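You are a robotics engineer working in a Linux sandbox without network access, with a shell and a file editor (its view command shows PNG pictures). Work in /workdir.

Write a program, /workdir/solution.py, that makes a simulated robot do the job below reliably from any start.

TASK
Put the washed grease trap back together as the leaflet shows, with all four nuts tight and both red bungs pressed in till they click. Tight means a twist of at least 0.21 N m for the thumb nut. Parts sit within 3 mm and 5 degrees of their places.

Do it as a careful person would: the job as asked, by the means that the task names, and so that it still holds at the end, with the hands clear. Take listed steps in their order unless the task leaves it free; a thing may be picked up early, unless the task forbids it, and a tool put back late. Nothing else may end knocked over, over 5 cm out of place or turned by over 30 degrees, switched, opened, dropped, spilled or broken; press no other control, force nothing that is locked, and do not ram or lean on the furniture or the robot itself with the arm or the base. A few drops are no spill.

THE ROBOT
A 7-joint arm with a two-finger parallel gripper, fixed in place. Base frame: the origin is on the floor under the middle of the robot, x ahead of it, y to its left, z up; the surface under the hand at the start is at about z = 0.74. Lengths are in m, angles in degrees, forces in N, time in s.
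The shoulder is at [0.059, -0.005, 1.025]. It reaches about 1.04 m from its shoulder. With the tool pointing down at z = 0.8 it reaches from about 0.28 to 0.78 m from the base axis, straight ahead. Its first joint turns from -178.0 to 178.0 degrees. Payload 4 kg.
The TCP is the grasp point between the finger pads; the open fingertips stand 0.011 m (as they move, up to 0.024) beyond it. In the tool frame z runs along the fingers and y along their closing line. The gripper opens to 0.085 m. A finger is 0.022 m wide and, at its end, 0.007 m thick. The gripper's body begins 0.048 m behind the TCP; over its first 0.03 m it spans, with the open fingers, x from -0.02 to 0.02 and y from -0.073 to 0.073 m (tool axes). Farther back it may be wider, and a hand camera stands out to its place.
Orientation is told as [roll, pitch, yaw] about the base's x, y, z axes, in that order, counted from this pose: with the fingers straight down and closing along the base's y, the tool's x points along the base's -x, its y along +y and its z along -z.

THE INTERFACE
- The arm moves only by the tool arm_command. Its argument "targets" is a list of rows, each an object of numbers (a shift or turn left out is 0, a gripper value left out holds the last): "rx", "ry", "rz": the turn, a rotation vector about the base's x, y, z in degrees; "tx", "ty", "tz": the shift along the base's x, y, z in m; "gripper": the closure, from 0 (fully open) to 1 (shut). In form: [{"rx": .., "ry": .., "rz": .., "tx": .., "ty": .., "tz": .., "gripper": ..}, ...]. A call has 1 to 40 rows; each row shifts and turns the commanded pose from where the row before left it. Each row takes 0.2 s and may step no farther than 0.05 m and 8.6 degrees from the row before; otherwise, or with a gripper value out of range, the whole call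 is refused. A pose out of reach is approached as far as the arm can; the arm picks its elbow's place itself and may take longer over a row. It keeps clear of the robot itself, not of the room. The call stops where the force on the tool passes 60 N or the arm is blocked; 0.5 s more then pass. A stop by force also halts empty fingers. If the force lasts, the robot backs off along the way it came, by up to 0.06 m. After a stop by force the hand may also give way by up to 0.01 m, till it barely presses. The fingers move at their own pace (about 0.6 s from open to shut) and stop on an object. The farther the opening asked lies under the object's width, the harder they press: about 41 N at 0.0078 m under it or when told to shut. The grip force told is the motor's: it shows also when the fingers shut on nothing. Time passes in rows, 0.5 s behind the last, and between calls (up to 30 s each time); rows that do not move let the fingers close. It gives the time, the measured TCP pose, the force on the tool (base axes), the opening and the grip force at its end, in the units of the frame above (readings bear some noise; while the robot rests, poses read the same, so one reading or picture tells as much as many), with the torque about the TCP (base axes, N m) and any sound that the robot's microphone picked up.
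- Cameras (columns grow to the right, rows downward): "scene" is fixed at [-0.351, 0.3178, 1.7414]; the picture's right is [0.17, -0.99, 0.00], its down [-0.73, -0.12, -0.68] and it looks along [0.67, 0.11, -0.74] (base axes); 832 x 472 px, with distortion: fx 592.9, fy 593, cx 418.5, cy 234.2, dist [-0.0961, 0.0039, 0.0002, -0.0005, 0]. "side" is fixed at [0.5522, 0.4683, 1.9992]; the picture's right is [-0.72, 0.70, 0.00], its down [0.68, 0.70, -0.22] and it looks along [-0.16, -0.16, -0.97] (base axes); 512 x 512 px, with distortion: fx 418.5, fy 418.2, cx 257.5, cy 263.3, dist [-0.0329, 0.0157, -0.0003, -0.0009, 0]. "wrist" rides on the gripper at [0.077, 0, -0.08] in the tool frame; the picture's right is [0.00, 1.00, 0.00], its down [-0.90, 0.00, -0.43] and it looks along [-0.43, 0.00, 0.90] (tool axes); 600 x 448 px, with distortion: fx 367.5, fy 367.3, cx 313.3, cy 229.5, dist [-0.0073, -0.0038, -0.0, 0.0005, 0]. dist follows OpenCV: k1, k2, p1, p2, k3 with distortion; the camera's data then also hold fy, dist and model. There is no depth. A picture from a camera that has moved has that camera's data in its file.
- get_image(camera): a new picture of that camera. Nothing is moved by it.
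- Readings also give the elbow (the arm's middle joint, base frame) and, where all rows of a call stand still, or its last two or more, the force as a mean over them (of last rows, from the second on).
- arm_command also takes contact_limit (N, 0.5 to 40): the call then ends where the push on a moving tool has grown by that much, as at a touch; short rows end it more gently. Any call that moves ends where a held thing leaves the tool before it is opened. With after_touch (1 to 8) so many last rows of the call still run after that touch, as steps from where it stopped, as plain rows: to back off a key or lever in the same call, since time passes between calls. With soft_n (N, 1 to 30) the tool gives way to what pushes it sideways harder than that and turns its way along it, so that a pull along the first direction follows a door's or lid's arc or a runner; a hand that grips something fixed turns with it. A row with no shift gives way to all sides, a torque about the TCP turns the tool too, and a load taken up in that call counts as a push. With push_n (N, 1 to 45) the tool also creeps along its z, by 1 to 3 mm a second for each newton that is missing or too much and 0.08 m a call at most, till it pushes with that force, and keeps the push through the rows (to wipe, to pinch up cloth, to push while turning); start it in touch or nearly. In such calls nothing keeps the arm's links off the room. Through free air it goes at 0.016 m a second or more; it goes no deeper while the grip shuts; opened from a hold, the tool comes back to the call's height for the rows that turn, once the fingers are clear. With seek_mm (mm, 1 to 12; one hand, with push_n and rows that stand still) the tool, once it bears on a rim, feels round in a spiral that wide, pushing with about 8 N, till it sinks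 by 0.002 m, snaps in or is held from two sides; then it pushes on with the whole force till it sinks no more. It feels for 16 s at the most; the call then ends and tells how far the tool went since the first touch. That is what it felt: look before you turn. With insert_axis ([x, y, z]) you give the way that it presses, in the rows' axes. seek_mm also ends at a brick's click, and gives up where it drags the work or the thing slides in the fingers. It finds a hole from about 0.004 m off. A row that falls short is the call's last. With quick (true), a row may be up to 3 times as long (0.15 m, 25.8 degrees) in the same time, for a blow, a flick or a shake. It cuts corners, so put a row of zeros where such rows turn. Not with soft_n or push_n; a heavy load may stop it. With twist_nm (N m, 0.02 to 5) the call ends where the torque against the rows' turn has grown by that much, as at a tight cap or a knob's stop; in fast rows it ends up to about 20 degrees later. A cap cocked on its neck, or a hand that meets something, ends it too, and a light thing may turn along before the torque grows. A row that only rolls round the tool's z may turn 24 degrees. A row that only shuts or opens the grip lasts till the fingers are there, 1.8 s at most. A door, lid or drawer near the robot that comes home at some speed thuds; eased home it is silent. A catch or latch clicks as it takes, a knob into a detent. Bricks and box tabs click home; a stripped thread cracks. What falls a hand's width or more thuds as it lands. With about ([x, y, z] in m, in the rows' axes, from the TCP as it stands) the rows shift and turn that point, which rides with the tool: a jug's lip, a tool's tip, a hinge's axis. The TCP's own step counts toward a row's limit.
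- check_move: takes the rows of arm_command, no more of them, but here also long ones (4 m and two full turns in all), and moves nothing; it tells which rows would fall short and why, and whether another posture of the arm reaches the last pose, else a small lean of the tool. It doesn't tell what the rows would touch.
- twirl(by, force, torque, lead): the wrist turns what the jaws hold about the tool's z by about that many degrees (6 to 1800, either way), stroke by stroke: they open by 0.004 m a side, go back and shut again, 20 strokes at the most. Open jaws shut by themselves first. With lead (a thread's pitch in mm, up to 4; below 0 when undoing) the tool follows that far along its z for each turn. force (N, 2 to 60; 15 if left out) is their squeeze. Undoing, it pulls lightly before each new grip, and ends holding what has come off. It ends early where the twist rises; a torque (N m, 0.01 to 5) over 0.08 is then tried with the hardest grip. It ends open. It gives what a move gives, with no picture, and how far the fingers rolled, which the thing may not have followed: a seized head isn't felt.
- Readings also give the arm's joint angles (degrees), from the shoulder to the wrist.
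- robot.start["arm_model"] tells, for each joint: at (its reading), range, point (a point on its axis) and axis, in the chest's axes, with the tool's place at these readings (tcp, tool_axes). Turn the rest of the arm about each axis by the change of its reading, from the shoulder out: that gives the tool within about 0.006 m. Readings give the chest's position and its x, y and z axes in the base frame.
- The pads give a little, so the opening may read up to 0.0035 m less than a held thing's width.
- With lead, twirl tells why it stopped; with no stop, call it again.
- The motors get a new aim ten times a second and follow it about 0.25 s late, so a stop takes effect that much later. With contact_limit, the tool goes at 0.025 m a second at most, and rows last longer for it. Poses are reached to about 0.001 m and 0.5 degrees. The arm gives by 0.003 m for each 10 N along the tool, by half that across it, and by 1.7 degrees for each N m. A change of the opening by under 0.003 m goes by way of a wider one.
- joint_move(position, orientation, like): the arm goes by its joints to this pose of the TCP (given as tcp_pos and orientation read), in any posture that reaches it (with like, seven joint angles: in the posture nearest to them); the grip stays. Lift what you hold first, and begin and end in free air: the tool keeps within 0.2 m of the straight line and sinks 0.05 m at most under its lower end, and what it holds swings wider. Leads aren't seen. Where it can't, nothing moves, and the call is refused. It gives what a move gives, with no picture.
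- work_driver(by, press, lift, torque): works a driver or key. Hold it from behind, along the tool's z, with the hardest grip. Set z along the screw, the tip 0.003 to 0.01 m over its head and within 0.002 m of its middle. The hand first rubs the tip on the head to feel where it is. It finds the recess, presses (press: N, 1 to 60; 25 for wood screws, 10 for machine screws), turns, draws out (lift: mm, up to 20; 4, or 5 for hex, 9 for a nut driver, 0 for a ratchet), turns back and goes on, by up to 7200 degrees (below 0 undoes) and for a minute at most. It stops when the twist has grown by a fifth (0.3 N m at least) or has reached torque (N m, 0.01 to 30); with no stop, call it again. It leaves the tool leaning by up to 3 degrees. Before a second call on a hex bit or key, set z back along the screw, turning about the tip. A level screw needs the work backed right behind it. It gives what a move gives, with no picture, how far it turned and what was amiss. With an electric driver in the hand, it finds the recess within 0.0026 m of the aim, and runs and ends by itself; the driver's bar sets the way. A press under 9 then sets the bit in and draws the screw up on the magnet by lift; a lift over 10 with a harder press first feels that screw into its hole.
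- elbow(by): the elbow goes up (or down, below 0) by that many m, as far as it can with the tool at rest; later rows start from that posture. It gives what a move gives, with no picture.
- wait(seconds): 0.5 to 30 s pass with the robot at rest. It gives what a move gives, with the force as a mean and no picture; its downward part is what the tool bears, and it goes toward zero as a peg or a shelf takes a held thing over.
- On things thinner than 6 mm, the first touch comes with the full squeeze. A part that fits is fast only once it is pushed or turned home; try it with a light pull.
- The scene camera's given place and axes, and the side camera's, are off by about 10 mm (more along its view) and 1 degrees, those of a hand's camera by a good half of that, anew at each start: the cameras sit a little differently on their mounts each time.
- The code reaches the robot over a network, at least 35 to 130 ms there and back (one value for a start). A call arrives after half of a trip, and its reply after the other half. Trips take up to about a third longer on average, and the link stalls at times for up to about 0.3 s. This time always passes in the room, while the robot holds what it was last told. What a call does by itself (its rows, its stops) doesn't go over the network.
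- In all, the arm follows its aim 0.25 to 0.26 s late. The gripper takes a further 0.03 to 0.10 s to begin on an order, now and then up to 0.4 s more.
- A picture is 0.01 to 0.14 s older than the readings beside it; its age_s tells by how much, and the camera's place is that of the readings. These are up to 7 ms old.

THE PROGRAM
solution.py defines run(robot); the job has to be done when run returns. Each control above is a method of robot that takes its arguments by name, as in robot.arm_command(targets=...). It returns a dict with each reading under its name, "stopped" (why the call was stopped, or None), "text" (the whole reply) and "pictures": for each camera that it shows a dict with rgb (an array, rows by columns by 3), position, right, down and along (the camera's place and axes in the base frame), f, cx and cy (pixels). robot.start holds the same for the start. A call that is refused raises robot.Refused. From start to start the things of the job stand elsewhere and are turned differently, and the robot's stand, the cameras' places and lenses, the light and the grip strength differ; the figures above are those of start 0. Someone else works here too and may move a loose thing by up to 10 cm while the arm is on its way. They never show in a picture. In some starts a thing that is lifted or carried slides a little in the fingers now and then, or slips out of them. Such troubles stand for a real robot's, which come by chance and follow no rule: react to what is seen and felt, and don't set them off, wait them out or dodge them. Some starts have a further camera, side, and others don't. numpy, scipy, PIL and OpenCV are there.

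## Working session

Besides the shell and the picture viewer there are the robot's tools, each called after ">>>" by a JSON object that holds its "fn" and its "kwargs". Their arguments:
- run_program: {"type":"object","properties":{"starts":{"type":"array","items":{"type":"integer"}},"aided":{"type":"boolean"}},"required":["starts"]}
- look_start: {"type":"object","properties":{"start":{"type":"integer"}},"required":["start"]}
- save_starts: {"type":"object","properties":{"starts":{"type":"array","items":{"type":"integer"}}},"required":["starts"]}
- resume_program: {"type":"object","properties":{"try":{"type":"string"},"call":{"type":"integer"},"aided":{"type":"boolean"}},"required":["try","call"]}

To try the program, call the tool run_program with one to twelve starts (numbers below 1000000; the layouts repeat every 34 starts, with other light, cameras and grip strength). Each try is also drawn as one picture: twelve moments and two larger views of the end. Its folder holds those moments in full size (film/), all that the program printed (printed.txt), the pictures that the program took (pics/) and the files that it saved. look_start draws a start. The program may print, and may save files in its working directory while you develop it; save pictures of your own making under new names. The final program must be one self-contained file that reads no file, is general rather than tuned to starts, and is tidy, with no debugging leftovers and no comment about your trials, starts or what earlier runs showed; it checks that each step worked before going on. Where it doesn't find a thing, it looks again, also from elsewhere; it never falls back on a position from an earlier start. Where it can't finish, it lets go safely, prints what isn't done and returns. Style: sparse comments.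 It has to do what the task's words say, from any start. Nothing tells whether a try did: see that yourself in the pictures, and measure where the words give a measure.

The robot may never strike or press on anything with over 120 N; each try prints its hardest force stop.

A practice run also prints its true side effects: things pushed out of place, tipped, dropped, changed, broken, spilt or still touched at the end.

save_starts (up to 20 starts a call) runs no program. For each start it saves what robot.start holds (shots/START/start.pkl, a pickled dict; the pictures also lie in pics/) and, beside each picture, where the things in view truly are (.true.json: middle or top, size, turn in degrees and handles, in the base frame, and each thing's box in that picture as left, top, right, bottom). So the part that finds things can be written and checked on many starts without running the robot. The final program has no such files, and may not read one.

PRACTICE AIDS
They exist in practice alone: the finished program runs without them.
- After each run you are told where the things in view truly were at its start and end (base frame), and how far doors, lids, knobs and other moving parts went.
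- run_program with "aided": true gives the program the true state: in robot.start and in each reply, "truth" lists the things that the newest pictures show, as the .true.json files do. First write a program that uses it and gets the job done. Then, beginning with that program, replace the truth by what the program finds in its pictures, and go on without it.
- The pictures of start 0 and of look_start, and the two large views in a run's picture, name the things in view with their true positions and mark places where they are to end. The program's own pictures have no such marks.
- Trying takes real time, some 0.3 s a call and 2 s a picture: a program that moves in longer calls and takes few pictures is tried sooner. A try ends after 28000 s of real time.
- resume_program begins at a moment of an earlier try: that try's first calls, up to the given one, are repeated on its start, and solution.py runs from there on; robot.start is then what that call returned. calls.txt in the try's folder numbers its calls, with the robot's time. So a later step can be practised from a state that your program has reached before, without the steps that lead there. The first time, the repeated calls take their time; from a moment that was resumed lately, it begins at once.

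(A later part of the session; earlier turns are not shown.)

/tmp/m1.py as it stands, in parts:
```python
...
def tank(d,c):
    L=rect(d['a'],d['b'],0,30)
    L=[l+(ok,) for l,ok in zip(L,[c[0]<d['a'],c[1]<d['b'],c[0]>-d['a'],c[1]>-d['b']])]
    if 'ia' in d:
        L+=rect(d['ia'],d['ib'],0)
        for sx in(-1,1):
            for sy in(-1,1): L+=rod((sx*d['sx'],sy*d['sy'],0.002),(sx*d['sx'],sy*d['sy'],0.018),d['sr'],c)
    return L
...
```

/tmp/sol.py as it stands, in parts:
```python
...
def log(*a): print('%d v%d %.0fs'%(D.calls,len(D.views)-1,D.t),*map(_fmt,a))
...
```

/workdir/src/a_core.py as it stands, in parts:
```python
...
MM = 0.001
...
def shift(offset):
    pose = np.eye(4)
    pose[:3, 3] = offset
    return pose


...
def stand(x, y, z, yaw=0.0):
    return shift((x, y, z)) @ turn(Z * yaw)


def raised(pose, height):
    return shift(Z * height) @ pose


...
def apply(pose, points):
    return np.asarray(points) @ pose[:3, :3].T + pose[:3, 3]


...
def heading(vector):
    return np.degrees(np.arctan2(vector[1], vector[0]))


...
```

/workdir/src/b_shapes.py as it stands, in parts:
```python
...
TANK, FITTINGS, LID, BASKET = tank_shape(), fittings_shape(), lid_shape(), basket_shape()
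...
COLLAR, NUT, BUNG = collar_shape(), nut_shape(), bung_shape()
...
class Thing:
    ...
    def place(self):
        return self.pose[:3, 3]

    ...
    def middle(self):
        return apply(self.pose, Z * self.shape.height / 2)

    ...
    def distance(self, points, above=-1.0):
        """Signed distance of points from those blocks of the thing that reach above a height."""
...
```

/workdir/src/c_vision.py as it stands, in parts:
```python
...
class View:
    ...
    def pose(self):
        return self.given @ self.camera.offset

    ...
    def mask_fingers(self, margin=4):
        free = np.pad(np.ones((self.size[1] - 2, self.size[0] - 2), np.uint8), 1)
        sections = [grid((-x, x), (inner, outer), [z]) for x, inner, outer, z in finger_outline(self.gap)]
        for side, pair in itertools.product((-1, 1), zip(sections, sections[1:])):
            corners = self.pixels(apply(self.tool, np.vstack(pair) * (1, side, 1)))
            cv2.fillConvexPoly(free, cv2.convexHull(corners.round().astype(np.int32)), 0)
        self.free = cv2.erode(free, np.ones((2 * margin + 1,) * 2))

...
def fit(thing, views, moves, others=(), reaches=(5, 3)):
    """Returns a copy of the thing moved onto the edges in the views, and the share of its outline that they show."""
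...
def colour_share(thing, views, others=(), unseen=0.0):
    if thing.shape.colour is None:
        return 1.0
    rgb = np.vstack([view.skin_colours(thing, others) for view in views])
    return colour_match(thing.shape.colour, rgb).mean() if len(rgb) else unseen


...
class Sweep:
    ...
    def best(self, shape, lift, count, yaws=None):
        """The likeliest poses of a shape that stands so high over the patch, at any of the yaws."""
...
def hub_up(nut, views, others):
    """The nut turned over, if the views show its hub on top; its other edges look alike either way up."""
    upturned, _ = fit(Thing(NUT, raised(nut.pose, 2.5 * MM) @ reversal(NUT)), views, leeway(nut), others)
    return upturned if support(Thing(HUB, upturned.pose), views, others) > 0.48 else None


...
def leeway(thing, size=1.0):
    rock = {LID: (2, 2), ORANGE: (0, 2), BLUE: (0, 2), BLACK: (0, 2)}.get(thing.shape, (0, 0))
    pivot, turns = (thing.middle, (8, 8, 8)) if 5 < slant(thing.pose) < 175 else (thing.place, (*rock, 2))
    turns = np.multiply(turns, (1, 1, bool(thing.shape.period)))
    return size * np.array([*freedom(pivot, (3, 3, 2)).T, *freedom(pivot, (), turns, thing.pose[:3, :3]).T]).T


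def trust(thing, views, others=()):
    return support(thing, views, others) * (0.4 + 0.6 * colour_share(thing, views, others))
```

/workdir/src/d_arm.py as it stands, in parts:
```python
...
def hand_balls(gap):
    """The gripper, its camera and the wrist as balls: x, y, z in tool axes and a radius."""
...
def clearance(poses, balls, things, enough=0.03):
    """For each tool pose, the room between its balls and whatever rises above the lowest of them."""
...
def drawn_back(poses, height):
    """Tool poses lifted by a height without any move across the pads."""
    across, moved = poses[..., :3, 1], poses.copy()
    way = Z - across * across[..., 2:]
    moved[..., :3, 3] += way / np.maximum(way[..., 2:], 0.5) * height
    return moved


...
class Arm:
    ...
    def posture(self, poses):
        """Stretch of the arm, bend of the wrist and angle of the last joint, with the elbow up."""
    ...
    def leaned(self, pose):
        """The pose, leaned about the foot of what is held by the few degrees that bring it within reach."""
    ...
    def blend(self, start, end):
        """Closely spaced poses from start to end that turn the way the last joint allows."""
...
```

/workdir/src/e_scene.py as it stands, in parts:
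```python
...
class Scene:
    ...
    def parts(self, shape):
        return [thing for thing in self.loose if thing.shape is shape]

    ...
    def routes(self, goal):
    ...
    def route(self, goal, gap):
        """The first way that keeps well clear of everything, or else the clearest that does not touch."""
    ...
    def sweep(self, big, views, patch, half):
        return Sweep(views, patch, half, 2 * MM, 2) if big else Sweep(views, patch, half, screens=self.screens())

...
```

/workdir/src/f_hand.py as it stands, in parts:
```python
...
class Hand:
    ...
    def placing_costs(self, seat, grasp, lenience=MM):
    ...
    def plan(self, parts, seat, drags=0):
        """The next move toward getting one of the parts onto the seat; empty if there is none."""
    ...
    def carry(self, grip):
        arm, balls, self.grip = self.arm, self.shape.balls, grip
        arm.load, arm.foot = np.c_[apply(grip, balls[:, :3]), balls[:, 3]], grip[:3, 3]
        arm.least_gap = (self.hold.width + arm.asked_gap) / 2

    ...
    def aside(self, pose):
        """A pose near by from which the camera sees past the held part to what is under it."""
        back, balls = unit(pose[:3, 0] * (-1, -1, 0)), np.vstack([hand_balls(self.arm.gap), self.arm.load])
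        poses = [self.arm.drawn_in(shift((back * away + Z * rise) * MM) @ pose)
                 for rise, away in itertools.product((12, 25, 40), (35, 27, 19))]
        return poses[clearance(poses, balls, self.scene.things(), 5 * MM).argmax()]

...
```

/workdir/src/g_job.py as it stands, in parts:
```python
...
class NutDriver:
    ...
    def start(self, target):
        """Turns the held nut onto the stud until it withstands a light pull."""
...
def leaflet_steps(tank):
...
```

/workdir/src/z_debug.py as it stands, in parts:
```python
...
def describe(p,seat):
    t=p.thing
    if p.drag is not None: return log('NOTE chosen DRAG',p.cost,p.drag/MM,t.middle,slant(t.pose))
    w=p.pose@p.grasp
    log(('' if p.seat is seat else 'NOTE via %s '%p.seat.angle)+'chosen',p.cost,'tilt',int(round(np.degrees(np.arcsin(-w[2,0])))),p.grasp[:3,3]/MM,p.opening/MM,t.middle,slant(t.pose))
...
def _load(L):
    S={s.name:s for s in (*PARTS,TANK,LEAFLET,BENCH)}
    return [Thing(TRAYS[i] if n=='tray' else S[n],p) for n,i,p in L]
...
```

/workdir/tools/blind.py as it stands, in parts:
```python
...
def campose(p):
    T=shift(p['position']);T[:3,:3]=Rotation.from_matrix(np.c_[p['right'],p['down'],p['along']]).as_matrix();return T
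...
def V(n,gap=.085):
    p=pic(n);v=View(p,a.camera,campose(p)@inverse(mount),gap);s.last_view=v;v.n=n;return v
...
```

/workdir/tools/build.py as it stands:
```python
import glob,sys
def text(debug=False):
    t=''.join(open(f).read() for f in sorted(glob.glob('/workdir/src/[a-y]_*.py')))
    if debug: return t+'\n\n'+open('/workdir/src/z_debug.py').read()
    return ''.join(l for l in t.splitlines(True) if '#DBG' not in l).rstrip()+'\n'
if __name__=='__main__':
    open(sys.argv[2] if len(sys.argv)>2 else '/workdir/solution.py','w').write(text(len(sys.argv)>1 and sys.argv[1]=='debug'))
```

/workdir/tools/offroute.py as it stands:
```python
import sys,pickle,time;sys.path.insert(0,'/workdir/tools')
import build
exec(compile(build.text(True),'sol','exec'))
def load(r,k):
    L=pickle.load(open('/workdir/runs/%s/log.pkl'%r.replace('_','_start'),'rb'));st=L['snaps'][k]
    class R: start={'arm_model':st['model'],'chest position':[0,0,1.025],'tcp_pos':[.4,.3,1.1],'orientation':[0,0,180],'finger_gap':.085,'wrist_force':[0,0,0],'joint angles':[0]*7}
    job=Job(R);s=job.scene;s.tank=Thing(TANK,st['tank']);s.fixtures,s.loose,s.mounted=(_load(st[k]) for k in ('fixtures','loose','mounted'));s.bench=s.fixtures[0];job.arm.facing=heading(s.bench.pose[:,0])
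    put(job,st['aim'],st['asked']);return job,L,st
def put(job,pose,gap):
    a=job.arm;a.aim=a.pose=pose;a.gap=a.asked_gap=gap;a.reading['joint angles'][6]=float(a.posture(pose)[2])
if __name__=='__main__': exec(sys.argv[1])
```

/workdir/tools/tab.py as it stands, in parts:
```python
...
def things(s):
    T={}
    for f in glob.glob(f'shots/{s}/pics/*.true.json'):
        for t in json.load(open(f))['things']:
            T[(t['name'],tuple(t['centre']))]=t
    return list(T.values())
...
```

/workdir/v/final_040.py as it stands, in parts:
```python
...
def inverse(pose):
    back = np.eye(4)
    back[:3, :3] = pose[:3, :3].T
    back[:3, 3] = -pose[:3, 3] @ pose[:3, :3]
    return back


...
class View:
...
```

View /tmp/q.png

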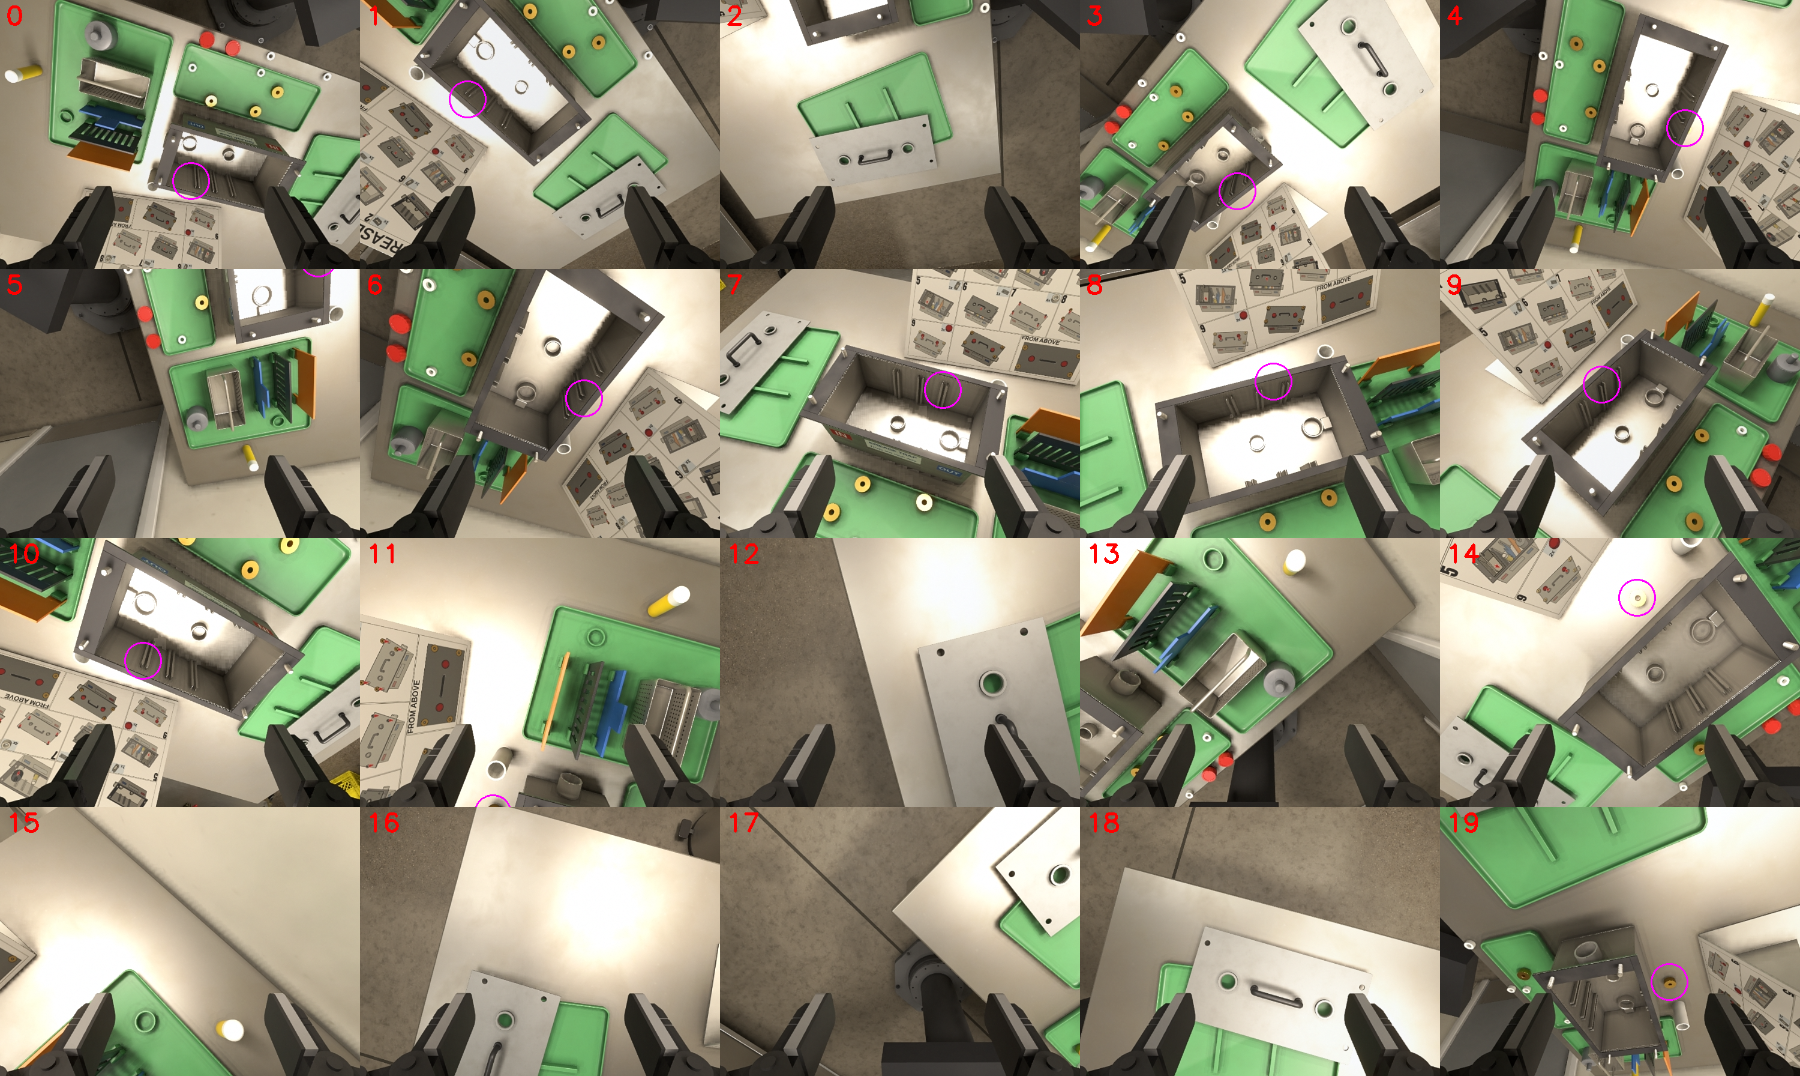

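```bash
cd /workdir && export OMP_NUM_THREADS=1 OPENBLAS_NUM_THREADS=1; grep -n "def trust" -A 14 src/c_vision.py;  grep -n "def leeway" -A 12 src/c_vision.py; cat > /tmp/t9.py <<'E'
L=pickle.load(open(d+'/log.pkl','rb'));a.camera.offset=L['offset'];a.camera.white=L['white'];st=L['snaps'][0]
s.tank=Thing(TANK,st['tank']);s.fixtures,s.loose=(_load(st[k]) for k in ('fixtures','loose'));s.bench=s.fixtures[0];s.fixtures=s.fixtures[:2];s.loose.pop()
views=[V(n) for n in N[-20:]][:15]
for v in views: v.mask_fingers()
sw=s.sweep(False,views,s.bench.pose @ shift(X * 0.32), (0.38, 0.66))
for lift in (0,.004):
  for p in sw.best(NUT,lift,7)+[stand(.35,-.551,.74+lift)]:
    t,_=fit(Thing(NUT,p),views,leeway(Thing(NUT,p)),s.things(),(5,3));u=hub_up(t,views,s.things())
    print(p[:3,3].round(3),t.middle.round(4),round(colour_share(Thing(NUT,p),views,s.things()),2),round(trust(t,views,s.things()),2),u and (u.middle.round(4),round(trust(u,views,s.things()),2)))
E
python3 tools/blind.py 044_147 "$(cat /tmp/t9.py)" & python3 tools/offroute.py "
job,L,st=load('029_45',14);s=job.scene;seat=leaflet_steps(s.tank)[14]
s.loose=[t for t in s.loose if t.shape is not NUT or t.place[0]>.2]
t=Thing(NUT,stand(.35,-.551,.74)@reversal(NUT));s.loose.append(t)
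p=job.hand.plan([t],seat)
if p.thing:
    describe(p,seat)
    g=raised(p.grasp,.03) if p.drag is not None else drawn_back(p.pose@p.grasp,.06)
    print('   ',np.round(job.arm.posture(g),2),s.route(job.arm.leaned(g),p.opening or 0.0) is not None)
" > /tmp/o1.txt; wait; cat /tmp/o1.txt
```

```text
418:def trust(thing, views, others=()):
419-    return support(thing, views, others) * (0.4 + 0.6 * colour_share(thing, views, others))
420-
421-
411:def leeway(thing, size=1.0):
412-    rock = {LID: (2, 2), ORANGE: (0, 2), BLUE: (0, 2), BLACK: (0, 2)}.get(thing.shape, (0, 0))
413-    pivot, turns = (thing.middle, (8, 8, 8)) if 5 < slant(thing.pose) < 175 else (thing.place, (*rock, 2))
414-    turns = np.multiply(turns, (1, 1, bool(thing.shape.period)))
415-    return size * np.array([*freedom(pivot, (3, 3, 2)).T, *freedom(pivot, (), turns, thing.pose[:3, :3]).T]).T
416-
417-
418-def trust(thing, views, others=()):
419-    return support(thing, views, others) * (0.4 + 0.6 * colour_share(thing, views, others))
420-
421-
[ 0.233 -0.313  0.74 ] [ 0.2324 -0.3129  0.7529] 0.5 0.91 None
[ 0.157 -0.398  0.74 ] [ 0.1575 -0.3982  0.7524] 0.54 0.85 None
[ 0.212 -0.249  0.74 ] [ 0.2118 -0.2498  0.7522] 0.47 0.9 None
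[ 0.027 -0.735  0.74 ] [ 0.0266 -0.7359  0.7476] 0.0 0.26 None
[ 0.071 -0.403  0.74 ] [ 0.0693 -0.4032  0.7451] 0.04 0.18 (array([ 0.0694, -0.4031,  0.746 ]), np.float64(0.31))
[ 0.597 -0.098  0.74 ] [ 0.5971 -0.0981  0.7475] 0.0 0.0 None
[ 0.153 -0.268  0.74 ] [ 0.1517 -0.2667  0.7465] 0.01 0.18 (array([ 0.1514, -0.2673,  0.7491]), np.float64(0.17))
[ 0.35  -0.551  0.74 ] [ 0.3501 -0.5514  0.7476] 0.76 0.36 None
[ 0.233 -0.313  0.744] [ 0.2325 -0.3129  0.7526] 1.0 0.92 None
[ 0.157 -0.398  0.744] [ 0.1575 -0.398   0.7524] 0.92 0.86 None
[ 0.212 -0.249  0.744] [ 0.2119 -0.2498  0.7523] 1.0 0.91 None
[ 0.721 -0.224  0.744] [ 0.7194 -0.2246  0.7511] 0.0 0.23 None
[ 0.028 -0.734  0.744] [ 0.027  -0.7356  0.7481] 0.0 0.26 None
[ 0.073 -0.306  0.744] [ 0.0734 -0.3062  0.7515] 0.0 0.24 None
[ 0.596 -0.099  0.744] [ 0.596  -0.0991  0.7515] 0.0 0.0 None
[ 0.35  -0.551  0.744] [ 0.35   -0.5513  0.7501] 0.66 0.34 None
time 2.5352940559387207
0 v-1 0s NOTE via 90.0 chosen 146 tilt -58 [-14.9 0.000 -9.26] 34.5 [0.35 -0.551 0.748] 180
    [   0.72  104.05 -122.28] True
```

```bash
cd /workdir && export OMP_NUM_THREADS=1 OPENBLAS_NUM_THREADS=1; cat > /tmp/t10.py <<'E'
_,_,st0=load('029_45',14)
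job,L,st=load('044_147',0);s=job.scene;steps=leaflet_steps(s.tank);seat=steps[14]
s.mounted=[Thing(x.shape,x.pose) for x in steps[:14]]
s.loose=[t for t in s.loose if t.shape is BUNG or t.shape is NUT and t.place[0]>.22]
t=s.parts(NUT)[int(sys.argv[2])]
p=job.hand.plan([t],seat)
describe(p,seat)
g=raised(p.grasp,.03) if p.drag is not None else drawn_back(p.pose@p.grasp,.06)
pickle.dump(g,open('/tmp/g%s.pkl'%sys.argv[2],'wb'))
for gap in (0,.038,.085):
    put(job,st0['aim'],gap)
    print('   ',gap,np.round(job.arm.posture(g),2),s.route(job.arm.leaned(g),p.opening or 0.0) is not None,(clearance([raised(g,h) for h in np.arange(0,.15,.015)],hand_balls(gap),s.things())/MM).round())
E
python3 tools/offroute.py "$(cat /tmp/t10.py)" 0 > /tmp/o1.txt & python3 tools/offroute.py "$(cat /tmp/t10.py)" 1; wait; cat /tmp/o1.txt
```

```text
0 v-1 0s chosen 17.3 tilt 16 [-10.2 0.000 27.5] 45.5 [0.35 -0.551 0.749] 0.000
    0 [  0.72 101.85 -11.29] True [19. 21. 27. 25. 26. 30. 30. 30. 30. 30.]
    0.038 [  0.72 101.85 -11.29] True [10. 14. 18. 15. 18. 29. 30. 30. 30. 30.]
    0.085 [  0.72 101.85 -11.29] True [ 4. 10.  6.  9. 21. 30. 30. 30. 30. 30.]
0 v-1 0s NOTE chosen DRAG 26.6 [-22 0.000 0.000] [0.232 -0.313 0.753] 0.000
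    0 [   0.37   29.9  -138.49] True [16. 21. 26. 30. 30. 30. 30. 30. 30. 30.]
    0.038 [   0.37   29.9  -138.49] True [13. 17. 19. 28. 30. 30. 30. 30. 30. 30.]
    0.085 [   0.37   29.9  -138.49] True [ 7.  9. 19. 23. 23. 29. 30. 30. 30. 30.]
```

```bash
cd /workdir && cat > solution.py <<'E'
import pickle
def run(robot):
    pickle.dump(robot.start["pictures"], open("got.pkl", "wb"))
E
```

```text
(no output)
```

>>> {"fn": "resume_program", "kwargs": {"try": "041_start147", "call": 36, "aided": true}}

```text
start 147: the program ran to its end; ended at 99 s after 0 calls; force stops 0; side effects: none; picture: runs/045_start147/film.png
truly, at the start (base frame, m): grease trap tank middle [0.301, -0.435, 0.808], turned -135.0 degrees; strainer basket middle [0.016, -0.56, 0.794], turned -45.0 degrees; slotted black baffle middle [0.11, -0.65, 0.795], turned -45.0 degrees; blue weir baffle middle [0.077, -0.617, 0.795], turned -45.0 degrees; orange outlet baffle middle [0.144, -0.684, 0.795], turned -45.0 degrees; enzyme cartridge middle [-0.094, -0.726, 0.784], turned -28.0 degrees; white standpipe middle [0.282, -0.632, 0.773], turned -124.0 degrees; grey trap bell middle [-0.078, -0.541, 0.777], turned -40.0 degrees; grease trap lid middle [0.656, -0.162, 0.777], turned 134.0 degrees; nylon collar middle [0.153, -0.268, 0.748], turned -35.0 degrees; nylon collar middle [0.069, -0.403, 0.748], turned -51.0 degrees; nylon collar middle [0.235, -0.132, 0.744], turned 5.0 degrees; nylon collar middle [0.129, -0.235, 0.744], turned -163.0 degrees; thumb nut middle [0.212, -0.25, 0.751], turned 145.0 degrees; thumb nut middle [0.233, -0.313, 0.751], turned -91.0 degrees; thumb nut middle [0.35, -0.551, 0.747], turned 137.0 degrees
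truly, at the end (base frame, m): grease trap tank middle [0.301, -0.435, 0.808], turned -135.0 degrees; strainer basket middle [0.016, -0.56, 0.794], turned -45.0 degrees; slotted black baffle middle [0.11, -0.65, 0.795], turned -45.0 degrees; blue weir baffle middle [0.077, -0.617, 0.795], turned -45.0 degrees; orange outlet baffle middle [0.144, -0.684, 0.795], turned -45.0 degrees; enzyme cartridge middle [-0.094, -0.726, 0.784], turned -28.0 degrees; white standpipe middle [0.282, -0.632, 0.773], turned -124.0 degrees; grey trap bell middle [-0.078, -0.541, 0.777], turned -40.0 degrees; grease trap lid middle [0.656, -0.162, 0.777], turned 134.0 degrees; nylon collar middle [0.153, -0.268, 0.748], turned -35.0 degrees; nylon collar middle [0.069, -0.403, 0.748], turned -51.0 degrees; nylon collar middle [0.235, -0.132, 0.744], turned 5.0 degrees; nylon collar middle [0.129, -0.235, 0.744], turned -163.0 degrees; thumb nut middle [0.212, -0.25, 0.751], turned 145.0 degrees; thumb nut middle [0.233, -0.313, 0.751], turned -91.0 degrees; thumb nut middle [0.35, -0.551, 0.747], turned 137.0 degrees
```

```bash
cd /workdir && cp v/final_040.py solution.py; export OMP_NUM_THREADS=1 OPENBLAS_NUM_THREADS=1; g=$(ls runs/04*147/got.pkl | tail -1); echo $g; cp $g /tmp/got.pkl; cat > /tmp/t9.py <<'E'
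L=pickle.load(open(d+'/log.pkl','rb'));a.camera.offset=L['offset'];a.camera.white=L['white'];st=L['snaps'][0]
s.tank=Thing(TANK,st['tank']);s.fixtures,s.loose=(_load(st[k]) for k in ('fixtures','loose'));s.bench=s.fixtures[0];s.fixtures=s.fixtures[:2]
s.loose=[t for t in s.loose if not(t.shape is NUT and t.place[0]>.3)]
views=[V(n) for n in N[-20:]][:15];p=pickle.load(open('/tmp/got.pkl','rb'))['wrist']
old=views[14];views[14]=View(p,a.camera,campose(p)@inverse(mount),.085);print(old.pose[:3,3],views[14].pose[:3,3])
cv2.imwrite('/tmp/q.png',np.hstack([old.rgb,views[14].rgb])[...,::-1].clip(0,255).astype(np.uint8))
for v in views: v.mask_fingers()
sw=s.sweep(False,views,s.bench.pose @ shift(X * 0.32), (0.38, 0.66))
for lift in (0,.004):
  for p in sw.best(NUT,lift,25):
    t,_=fit(Thing(NUT,p),views,leeway(Thing(NUT,p)),s.things(),(5,3));u=hub_up(t,views,s.things());c=colour_share(Thing(NUT,p),views,s.things())
    if c>.1: print(p[:3,3].round(3),t.middle.round(4),round(c,2),round(trust(t,views,s.things()),2),u and (u.middle.round(4),round(trust(u,views,s.things()),2)))
    else: print('.',end='')
E
python3 tools/blind.py 044_147 "$(cat /tmp/t9.py)"
```

```text
runs/045_start147/got.pkl
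[ 0.36505474 -0.55865731  1.14005123] [ 0.41682591 -0.54689441  1.13982891]
[ 0.233 -0.313  0.74 ] [ 0.2324 -0.3129  0.7529] 0.5 0.91 None
[ 0.157 -0.398  0.74 ] [ 0.1575 -0.3982  0.7524] 0.54 0.85 None
[ 0.212 -0.249  0.74 ] [ 0.2118 -0.2498  0.7526] 0.48 0.9 None
..[ 0.35  -0.551  0.74 ] [ 0.3495 -0.5509  0.7471] 0.99 0.83 None
.......[ 0.233 -0.137  0.74 ] [ 0.2326 -0.1375  0.7489] 0.2 0.15 (array([ 0.2333, -0.1347,  0.7484]), np.float64(0.16))
[ 0.135 -0.24   0.74 ] [ 0.1337 -0.2399  0.7472] 0.11 0.16 None
.....[ 0.187 -0.639  0.74 ] [ 0.1864 -0.6384  0.749 ] 0.2 0.15 None
....[ 0.233 -0.313  0.744] [ 0.2325 -0.3129  0.7526] 1.0 0.92 None
[ 0.157 -0.398  0.744] [ 0.1575 -0.398   0.7524] 0.92 0.86 None
[ 0.212 -0.249  0.744] [ 0.2119 -0.2498  0.7525] 1.0 0.9 None
.[ 0.35  -0.551  0.744] [ 0.35   -0.5507  0.7503] 0.82 0.66 None
........[ 0.235 -0.137  0.744] [ 0.2363 -0.1387  0.7524] 0.15 0.14 None
..[ 0.136 -0.237  0.744] [ 0.1355 -0.2387  0.7496] 0.18 0.13 None
.[ 0.185 -0.634  0.744] [ 0.1868 -0.6373  0.7501] 0.17 0.14 None
......time 4.5241782665252686
```

View /tmp/q.png

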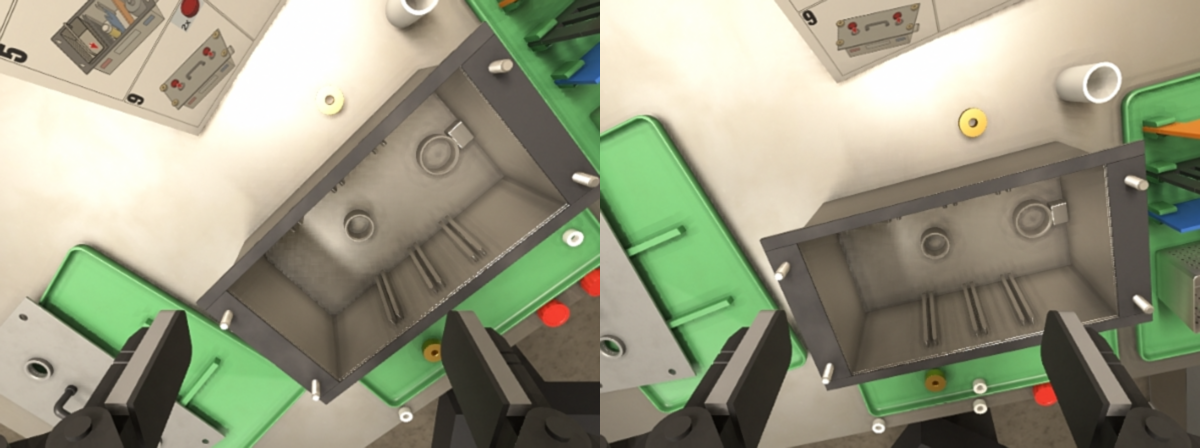

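```bash
cd /workdir && export OMP_NUM_THREADS=1 OPENBLAS_NUM_THREADS=1; awk '{d=$2-p;p=$2; if(d>9||$4!="arm_command"&&$1>310) printf "%s(%.0f,%s) ",$1,d,substr($4,1,3)}' runs/041_start147/calls.txt; echo; cat > /tmp/t10.py <<'E'
_,_,st0=load('029_45',14)
rng=np.random.default_rng(int(sys.argv[2]))
for i in range(7):
    job,L,st=load('044_147',0);s=job.scene;steps=leaflet_steps(s.tank);seat=steps[14]
    s.mounted=[Thing(x.shape,x.pose) for x in steps[:14]]
    s.loose=[t for t in s.loose if t.shape is BUNG or t.shape is NUT and t.place[0]>.22]
    t=s.parts(NUT)[1];t.pose=stand(.3495+rng.normal()*.0007,-.5509+rng.normal()*.0007,.7396+rng.normal()*.001,heading(t.pose[:,0]))
    p=job.hand.plan([t],seat)
    describe(p,seat)
    g=raised(p.grasp,.03) if p.drag is not None else drawn_back(p.pose@p.grasp,.06)
    o=[]
    for gap in (.038,.085):
        put(job,st0['aim'],gap);o.append(s.route(job.arm.leaned(g),p.opening or 0.0) is not None)
    print('   ',t.place.round(4),np.round(job.arm.posture(g),3),o,flush=True)
E
timeout 200 python3 tools/offroute.py "$(cat /tmp/t10.py)" 0 > /tmp/o1.txt & timeout 200 python3 tools/offroute.py "$(cat /tmp/t10.py)" 1; wait; cat /tmp/o1.txt
```

```text
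28(15,arm) 32(9,arm) 37(10,arm) 286(13,arm) 311(0,get) 315(0,get) 321(0,get) 322(28,arm) 323(0,get) 325(0,get) 327(0,get) 330(0,get) 334(0,get) 348(0,get) 400(0,get) 401(36,arm) 402(0,get) 404(0,get) 406(0,get) 409(0,get) 414(0,get) 421(0,get) 423(0,get) 425(0,get) 427(0,get) 428(36,arm) 429(0,get) 431(0,get) 433(0,get) 436(0,get) 441(0,get) 451(0,get) 502(0,get) 503(34,arm) 504(0,get) 506(0,get) 508(0,get) 509(32,arm) 
0 v-1 0s chosen 17.3 tilt 16 [-10.2 0.000 27.5] 45.5 [0.35 -0.55 0.747] 0.000
    [ 0.3497 -0.5503  0.7399] [  0.722 101.307 -11.303] [True, True]
0 v-1 0s chosen 18 tilt 16 [-10.2 0.000 27.5] 45.5 [0.349 -0.55 0.748] 0.000
    [ 0.3486 -0.5503  0.74  ] [  0.722 101.066 -11.207] [True, True]
0 v-1 0s chosen 17.5 tilt 16 [-10.2 0.000 27.5] 45.5 [0.349 -0.55 0.747] 0.000
    [ 0.3491 -0.5505  0.74  ] [  0.722 101.258 -11.249] [True, True]
0 v-1 0s chosen 17.3 tilt 16 [-10.2 0.000 27.5] 45.5 [0.35 -0.551 0.748] 0.000
    [ 0.3497 -0.5509  0.7401] [  0.723 101.572 -11.295] [True, True]
0 v-1 0s chosen 17.5 tilt 16 [-10.2 0.000 27.5] 45.5 [0.349 -0.551 0.747] 0.000
    [ 0.349  -0.551   0.7391] [  0.723 101.329 -11.224] [True, True]
0 v-1 0s chosen 17.3 tilt 16 [-10.2 0.000 27.5] 45.5 [0.35 -0.551 0.747] 0.000
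    [ 0.3499 -0.5509  0.7393] [  0.723 101.489 -11.307] [True, True]
0 v-1 0s chosen 17.4 tilt 16 [-10.2 0.000 27.5] 45.5 [0.349 -0.551 0.747] 0.000
    [ 0.349  -0.5511  0.7396] [  0.723 101.423 -11.225] [True, True]
0 v-1 0s chosen 17.3 tilt 16 [-10.2 0.000 27.5] 45.5 [0.35 -0.551 0.748] 0.000
    [ 0.3496 -0.551   0.7402] [  0.723 101.61  -11.285] [True, True]
0 v-1 0s chosen 17.3 tilt 16 [-10.2 0.000 27.5] 45.5 [0.35 -0.551 0.747] 0.000
    [ 0.3496 -0.5513  0.74  ] [  0.723 101.69  -11.278] [True, True]
0 v-1 0s chosen 17.3 tilt 16 [-10.2 0.000 27.5] 45.5 [0.35 -0.55 0.746] 0.000
    [ 0.3504 -0.5502  0.7389] [  0.722 101.256 -11.353] [True, True]
0 v-1 0s chosen 17.4 tilt 16 [-10.2 0.000 27.5] 45.5 [0.349 -0.551 0.747] 0.000
    [ 0.3486 -0.5513  0.7396] [  0.723 101.469 -11.193] [True, True]
0 v-1 0s chosen 18.7 tilt 16 [-10.2 0.000 27.5] 45.5 [0.348 -0.551 0.746] 0.000
    [ 0.3479 -0.5511  0.7384] [  0.722 101.009 -11.124] [True, True]
0 v-1 0s chosen 17.4 tilt 16 [-10.2 0.000 27.5] 45.5 [0.349 -0.551 0.747] 0.000
    [ 0.349  -0.5513  0.7393] [  0.723 101.47  -11.223] [True, True]
0 v-1 0s chosen 17.4 tilt 16 [-10.2 0.000 27.5] 45.5 [0.35 -0.55 0.747] 0.000
    [ 0.3498 -0.5502  0.7395] [  0.722 101.184 -11.305] [True, True]
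```

```bash
cd /workdir && export OMP_NUM_THREADS=1 OPENBLAS_NUM_THREADS=1; sed -n '322,350p;400,453p' runs/041_start147/calls.txt | awk '{printf "%s %s %s; ",$1,$2,substr($4,1,4)}'; python3 -c "
import cv2
im=cv2.imread('runs/041_start147/film.png');cv2.imwrite('/tmp/q.png',cv2.resize(im[410:590,320:640],None,fx=3,fy=3,interpolation=cv2.INTER_CUBIC))"; echo; grep -n "" runs/024_start79/printed.txt | grep -A22 "chosen 15.3 tilt 16" | cut -c1-170;  grep -A25 "^417 .*=====" runs/029_start45/printed.txt | cut -c1-170
```

```text
322 569.5 arm_; 323 569.5 get_; 324 571.7 arm_; 325 571.8 get_; 326 574.0 arm_; 327 574.0 get_; 328 575.2 arm_; 329 576.2 arm_; 330 576.2 get_; 331 577.3 arm_; 332 578.4 arm_; 333 583.6 arm_; 334 583.7 get_; 335 586.8 arm_; 336 587.9 arm_; 337 589.3 arm_; 338 590.5 arm_; 339 591.6 arm_; 340 592.7 arm_; 341 593.7 arm_; 342 598.2 arm_; 343 599.4 arm_; 344 600.2 arm_; 345 601.1 arm_; 346 602.6 arm_; 347 608.3 arm_; 348 608.4 get_; 349 610.4 arm_; 350 611.5 arm_; 400 753.2 get_; 401 788.7 arm_; 402 788.7 get_; 403 790.9 arm_; 404 790.9 get_; 405 793.1 arm_; 406 793.1 get_; 407 794.3 arm_; 408 795.3 arm_; 409 795.3 get_; 410 796.4 arm_; 411 797.5 arm_; 412 799.6 arm_; 413 801.6 arm_; 414 801.6 get_; 415 804.4 arm_; 416 805.5 arm_; 417 807.2 arm_; 418 808.1 arm_; 419 809.9 arm_; 420 813.7 arm_; 421 813.7 get_; 422 816.2 arm_; 423 816.2 get_; 424 818.8 arm_; 425 818.8 get_; 426 820.6 arm_; 427 820.7 get_; 428 857.0 arm_; 429 857.1 get_; 430 859.3 arm_; 431 859.4 get_; 432 861.5 arm_; 433 861.6 get_; 434 862.8 arm_; 435 863.9 arm_; 436 864.0 get_; 437 865.0 arm_; 438 866.2 arm_; 439 874.9 arm_; 440 877.9 arm_; 441 878.0 get_; 442 881.2 arm_; 443 882.3 arm_; 444 883.2 arm_; 445 887.8 arm_; 446 888.9 arm_; 447 889.7 arm_; 448 891.0 arm_; 449 892.5 arm_; 450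 896.5 arm_; 451 896.5 get_; 452 898.5 arm_; 453 899.7 arm_; 
226:459 v110 820s chosen 15.3 tilt 16 [6.25 -3.61 27.5] 45.5 [0.35 -0.551 0.747] 0.000
227:461 v111 855s refine nut [-0.459 0.419 0.979] 0.000 0.735 <err -0.3 0.0 0.9 t0>
228:463 v112 857s refine nut [-0.025 0.012 0.000] 0.000 0.036 <far>
229:464 v112 859s find again nut
230:468 v114 864s tray moved [-0.385 0.877 0.000] 0.623
231:468 v114 864s spot nut [0.414 -0.513 0.748] 0.000 0.793 <err 0.2 -0.3 1.0 t0>
232:468 v114 864s chosen 9.57 tilt 8 [0.414 -2.35 26.7] 45.5 [0.414 -0.513 0.748] 0.000
233:470 v115 896s refine nut [-0.046 0.238 -0.092] 0.000 0.769 <err 0.2 -0.0 0.9 t0>
234:472 v116 899s refine nut [-0.060 0.134 0.000] 0.000 0.715 <err 0.1 0.1 0.9 t0>
235:474 v117 901s refine nut [-0.098 0.119 0.000] 0.000 0.679 <err 0.0 0.2 0.9 t0>
236:477 v118 903s grip 27.5 30.2 29 <err 0.4 -0.7 -0.1 t1>
237:481 v119 910s in hand [-0.035 0.039 0.031] 0.133 0.648 0.648 <err 0.4 -0.2 0.1 t1>
238:481 v119 910s track [0.473 0.109] 0.703 0.674 0.563
239:481 v119 910s mark [2.18 0.313 0.000] 0.737
240:487 v119 918s nut touch [0.564 -0.076 6.59] 150 <err 0.4 0.0 0.5 t0>
241:490 v119 925s pull [-2.3 -0.97 -4.71] 0.000 <err -0.7 -0.0 -0.1 t0>
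242:495 v120 935s centre [-0.014 -0.275 0.000] 0.78 <err -0.7 -0.3 -0.1 t0>
243:499 v120 947s stroke 0.14 270 False [2 3 -0.1] 27.2 5.99 <err -0.7 -0.3 0.9 t0>
244:503 v120 964s stroke 0.14 270 False [2.5 0.2 0.000] 27 5.05 <err -0.7 -0.3 0.9 t0>
245:507 v120 980s stroke 0.14 270 False [3.4 0.5 0.000] 27.1 4.11 <err -0.7 -0.3 1.0 t0>
246:511 v120 997s stroke 0.14 270 False [2.2 -0.4 1.7] 27.1 3.17 <err -0.7 -0.3 1.1 t0>
247:515 v120 1014s stroke 0.14 270 False [1 0.6 0.4] 27.1 2.24 <err -0.7 -0.3 1.1 t0>
248:519 v120 1032s stroke 0.14 270 False [2.8 0.3 -0.1] 27.4 1.3 <err -0.7 -0.3 1.2 t0>
417 v108 775s ===== nut
417 v108 775s chosen 17.2 tilt 16 [-10.2 0.000 27.5] 45.5 [0.349 -0.551 0.747] 0.000
419 v109 810s refine nut [-0.073 0.752 0.517] 0.000 0.804 <err -0.8 0.5 0.5 t0>
421 v110 813s refine nut [-0.033 0.114 0.000] 0.000 0.705 <err -0.9 0.6 0.5 t0>
423 v111 815s refine nut [-0.066 0.124 0.000] 0.000 0.61 <err -0.9 0.8 0.5 t0>
426 v112 818s grip 28 39.9 38 <err -0.3 0.6 -0.5 t1>
430 v113 825s in hand [-0.026 0.075 0.044] 0.215 0.814 0.814 <err -1.5 -0.3 0.1 t1>
430 v113 825s track [0.036 0.672] 0.992 0.603 0.449
430 v113 825s mark [0.662 1.49 0.000] 0.539
436 v113 833s nut touch [-0.845 0.461 6.89] 150 <err -2.2 0.5 0.4 t0>
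439 v113 840s pull [4.7 -2.62 -4.01] 0.000 <err 0.9 1.0 -0.2 t0>
444 v114 850s centre [-1.72 -1.4 0.000] 0.786 <err -0.8 -0.5 -0.2 t0>
448 v114 862s stroke 0.14 270 False [2 0.4 -2.3] 26.4 6.22 <err 0.2 -0.5 0.8 t0>
452 v114 879s stroke 0.14 270 False [0.7 2.8 0.5] 27.3 5.28 <err 0.2 -0.5 0.8 t0>
456 v114 895s stroke 0.14 270 False [2.7 -0.9 0.4] 27.4 4.34 <err 0.2 -0.5 0.9 t0>
460 v114 912s stroke 0.14 270 False [2 0.2 -0.7] 27 3.4 <err 0.2 -0.5 0.9 t0>
464 v114 929s stroke 0.14 270 False [1.6 1.6 0.3] 27 2.47 <err 0.2 -0.5 1.0 t0>
468 v114 946s stroke 0.14 270 False [0.7 2.4 -0.2] 27.3 1.53 <err 0.2 -0.5 1.1 t0>
472 v114 961s stroke 0.14 193 True [-0.6 2 0.6] 26.9 0.59 <err 0.2 -0.5 1.1 t0>
476 v114 969s stroke 0.18 2.1 True [-2.4 -0.2 0.5] 27.8 0.000 <err 0.2 -0.5 0.5 t0>
480 v114 974s stroke 0.38 23.1 True [0.6 0.1 -0.4] 26.5 0.000 <err 0.2 -0.5 0.5 t0>
484 v114 979s stroke 0.38 3.48 True [0.000 3.1 0.9] 27.4 0.000 <err 0.2 -0.5 0.5 t0>
488 v114 983s stroke 0.22 0.125 True [-0.4 -0.3 -0.1] 27.2 0.000 <err 0.2 -0.5 0.5 t0>
490 v114 986s NOTE tight 0.000 1.84e+03
492 v115 988s track [0.238 0.209] 0.402 0.67 0.67
492 v115 988s CHECK nut [0.394 -0.296 -0.389] 0.000 0.83 <err -0.1 -0.2 0.2 t0>
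```

View /tmp/q.png

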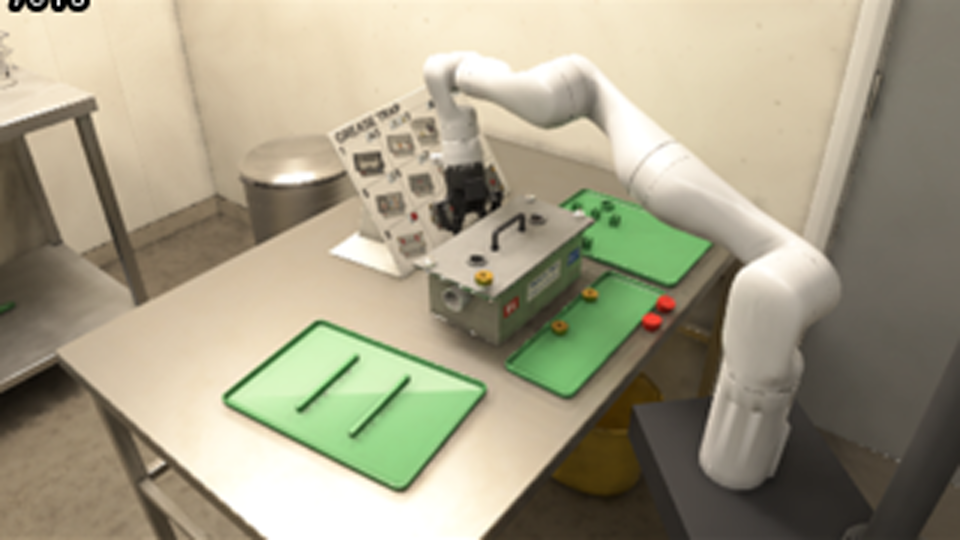

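```bash
cd /workdir && export OMP_NUM_THREADS=1 OPENBLAS_NUM_THREADS=1; cat > /tmp/t10.py <<'E'
_,_,st0=load('029_45',14)
rng=np.random.default_rng(int(sys.argv[2]))
def why(pose,balls,things,lim=.016):
    pts=apply(pose,balls[:,:3]);o=[]
    for t in things:
        d=t.distance(pts,(pts[:,2]-balls[:,3]).min())-balls[:,3]
        if d.min()<lim:o.append((t.shape.name,float(round(d.min()*1000,1)),np.round(balls[d.argmin()]*1000).tolist()))
    return o
for i in range(4):
    job,L,st=load('044_147',0);s=job.scene;h=job.hand;a=job.arm
    s.tank.pose=shift(rng.normal(size=3)*(.0007,.0007,.0003))@s.tank.pose
    s.fixtures[1].pose=shift(rng.normal(size=3)*(.003,.003,.001))@s.fixtures[1].pose
    steps=leaflet_steps(s.tank);seat=steps[13]
    s.mounted=[Thing(x.shape,x.pose) for x in steps[:13]]
    s.loose=[t for t in s.loose if t.shape is BUNG or t.shape is NUT and t.place[0]>.22]
    t=s.parts(NUT)[1];t.pose=stand(.3495+rng.normal()*.0007,-.5509+rng.normal()*.0007,.7396+rng.normal()*.001,heading(t.pose[:,0])+i*2.5)
    p=job.hand.plan([t],seat)
    describe(p,seat)
    g=drawn_back(p.pose@p.grasp,.06);o=[]
    for gap in (.038,.085):
        put(job,st0['aim'],gap);o.append(s.route(job.arm.leaned(g),p.opening or 0.0) is not None)
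    put(job,a.leaned(raised(p.pose@p.grasp,.052)),.0275);s.loose.remove(t);h.shape,h.hold=NUT,seat.hold;h.carry(inverse(p.grasp))
    poses,cost=h.placing_costs(seat,inverse(h.grip),1.8*MM);over=raised(poses[cost.argmin()],seat.hover);goal=a.leaned(h.aside(over))
    print('   ',np.round(a.posture(a.aim),3),o,cost.min(),s.route(goal,a.gap) is not None,np.round(a.posture(goal),2))
    balls=np.vstack([hand_balls(a.gap),a.load]);R=[]
    for corners in s.routes(goal):
        path=[pose for x,y in zip(corners,corners[1:]) if not np.allclose(x,y) for pose in (*a.blend(x,y),y)]
        room=clearance([a.aim,*path],balls,s.things());R.append((round(room.min()*1000),round(a.posture(np.array(path))[1].max())))
    print('   ',round(room[0]*1000),round(room[-1]*1000),R,flush=True)
E
timeout 200 python3 tools/offroute.py "$(cat /tmp/t10.py)" 0 > /tmp/o1.txt & timeout 200 python3 tools/offroute.py "$(cat /tmp/t10.py)" 1; wait; cat /tmp/o1.txt
```

```text
0 v-1 0s chosen 19.8 tilt 16 [-7.22 0.000 27.5] 45.5 [0.349 -0.55 0.747] 0.000
    [  0.718  98.841 -11.164] [True, True] 6.224066390041494 True [  0.61  64.16 106.22]
    9 30 [(-14, 96), (-8, 103), (4, 109), (9, 114), (7, 118), (6, 122), (3, 128), (-2, 134), (-7, 141), (-16, 103), (-15, 109), (-10, 114), (7, 118), (6, 122), (3, 128), (-2, 134), (-7, 141)]
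0 v-1 0s chosen 18.5 tilt 16 [-7.22 0.000 27.5] 45.5 [0.35 -0.551 0.747] 0.000
    [ 0.72  99.446 -9.041] [True, True] 6.224066390041494 False [  0.61  64.23 106.27]
    11 30 [(-14, 96), (-9, 104), (4, 110), (11, 114), (7, 118), (6, 122), (2, 128), (-2, 134), (-7, 141), (-15, 104), (-16, 110), (-10, 114), (7, 118), (6, 122), (2, 128), (-2, 134), (-7, 141)]
0 v-1 0s chosen 20.6 tilt 16 [-3.84 0.000 30.7] 45.5 [0.348 -0.552 0.747] 0.000
    [ 0.717 98.884 -6.641] [True, True] 6.224066390041494 True [  0.61  64.7  106.84]
    9 30 [(-14, 96), (-6, 103), (5, 109), (9, 114), (7, 119), (5, 123), (1, 128), (-2, 134), (-7, 142), (-19, 103), (-14, 109), (-13, 114), (7, 119), (5, 123), (1, 128), (-2, 134), (-7, 142)]
0 v-1 0s chosen 16.1 tilt 16 [-7.22 0.000 27.5] 45.5 [0.351 -0.55 0.748] 0.000
    [  0.721 100.174  -4.755] [True, True] 6.224066390041494 False [  0.61  64.16 106.29]
    15 30 [(-15, 97), (-7, 105), (5, 111), (12, 114), (9, 118), (7, 123), (3, 128), (-2, 134), (-6, 141), (-15, 105), (-14, 111), (-10, 114), (9, 118), (7, 123), (3, 128), (-2, 134), (-6, 141)]
0 v-1 0s chosen 17.4 tilt 16 [-10.2 0.000 27.5] 45.5 [0.35 -0.55 0.746] 0.000
    [  0.721 100.121 -11.29 ] [True, True] 6.224066390041494 True [  0.61  64.16 105.96]
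    11 30 [(-15, 97), (-10, 105), (2, 111), (11, 114), (8, 118), (5, 122), (2, 127), (-3, 134), (-7, 141), (-16, 105), (-15, 111), (-8, 114), (8, 118), (5, 122), (2, 127), (-3, 134), (-7, 141)]
0 v-1 0s chosen 20.5 tilt 16 [-7.22 0.000 27.5] 45.5 [0.349 -0.551 0.747] 0.000
    [ 0.72  99.425 -8.958] [True, True] 6.224066390041494 False [  0.61  64.18 106.38]
    11 30 [(-14, 96), (-8, 104), (4, 110), (11, 114), (7, 118), (6, 122), (3, 128), (-2, 134), (-7, 141), (-15, 104), (-15, 110), (-10, 114), (7, 118), (6, 122), (3, 128), (-2, 134), (-7, 141)]
0 v-1 0s chosen 17.7 tilt 16 [-7.22 0.000 27.5] 45.5 [0.35 -0.551 0.746] 0.000
    [ 0.72  99.735 -6.871] [True, True] 6.224066390041494 False [  0.61  64.13 106.2 ]
    13 30 [(-15, 96), (-8, 104), (4, 110), (12, 114), (8, 118), (6, 122), (3, 128), (-2, 134), (-7, 141), (-15, 104), (-16, 110), (-10, 114), (8, 118), (6, 122), (3, 128), (-2, 134), (-7, 141)]
0 v-1 0s chosen 18.6 tilt 16 [-10.2 0.000 27.5] 45.5 [0.35 -0.551 0.747] 0.000
    [  0.721  99.844 -13.416] [True, True] 6.224066390041494 True [  0.61  64.11 106.03]
    10 30 [(-15, 97), (-9, 104), (3, 111), (10, 114), (8, 118), (6, 122), (3, 127), (-2, 134), (-7, 141), (-16, 104), (-15, 111), (-8, 114), (8, 118), (6, 122), (3, 127), (-2, 134), (-7, 141)]
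```

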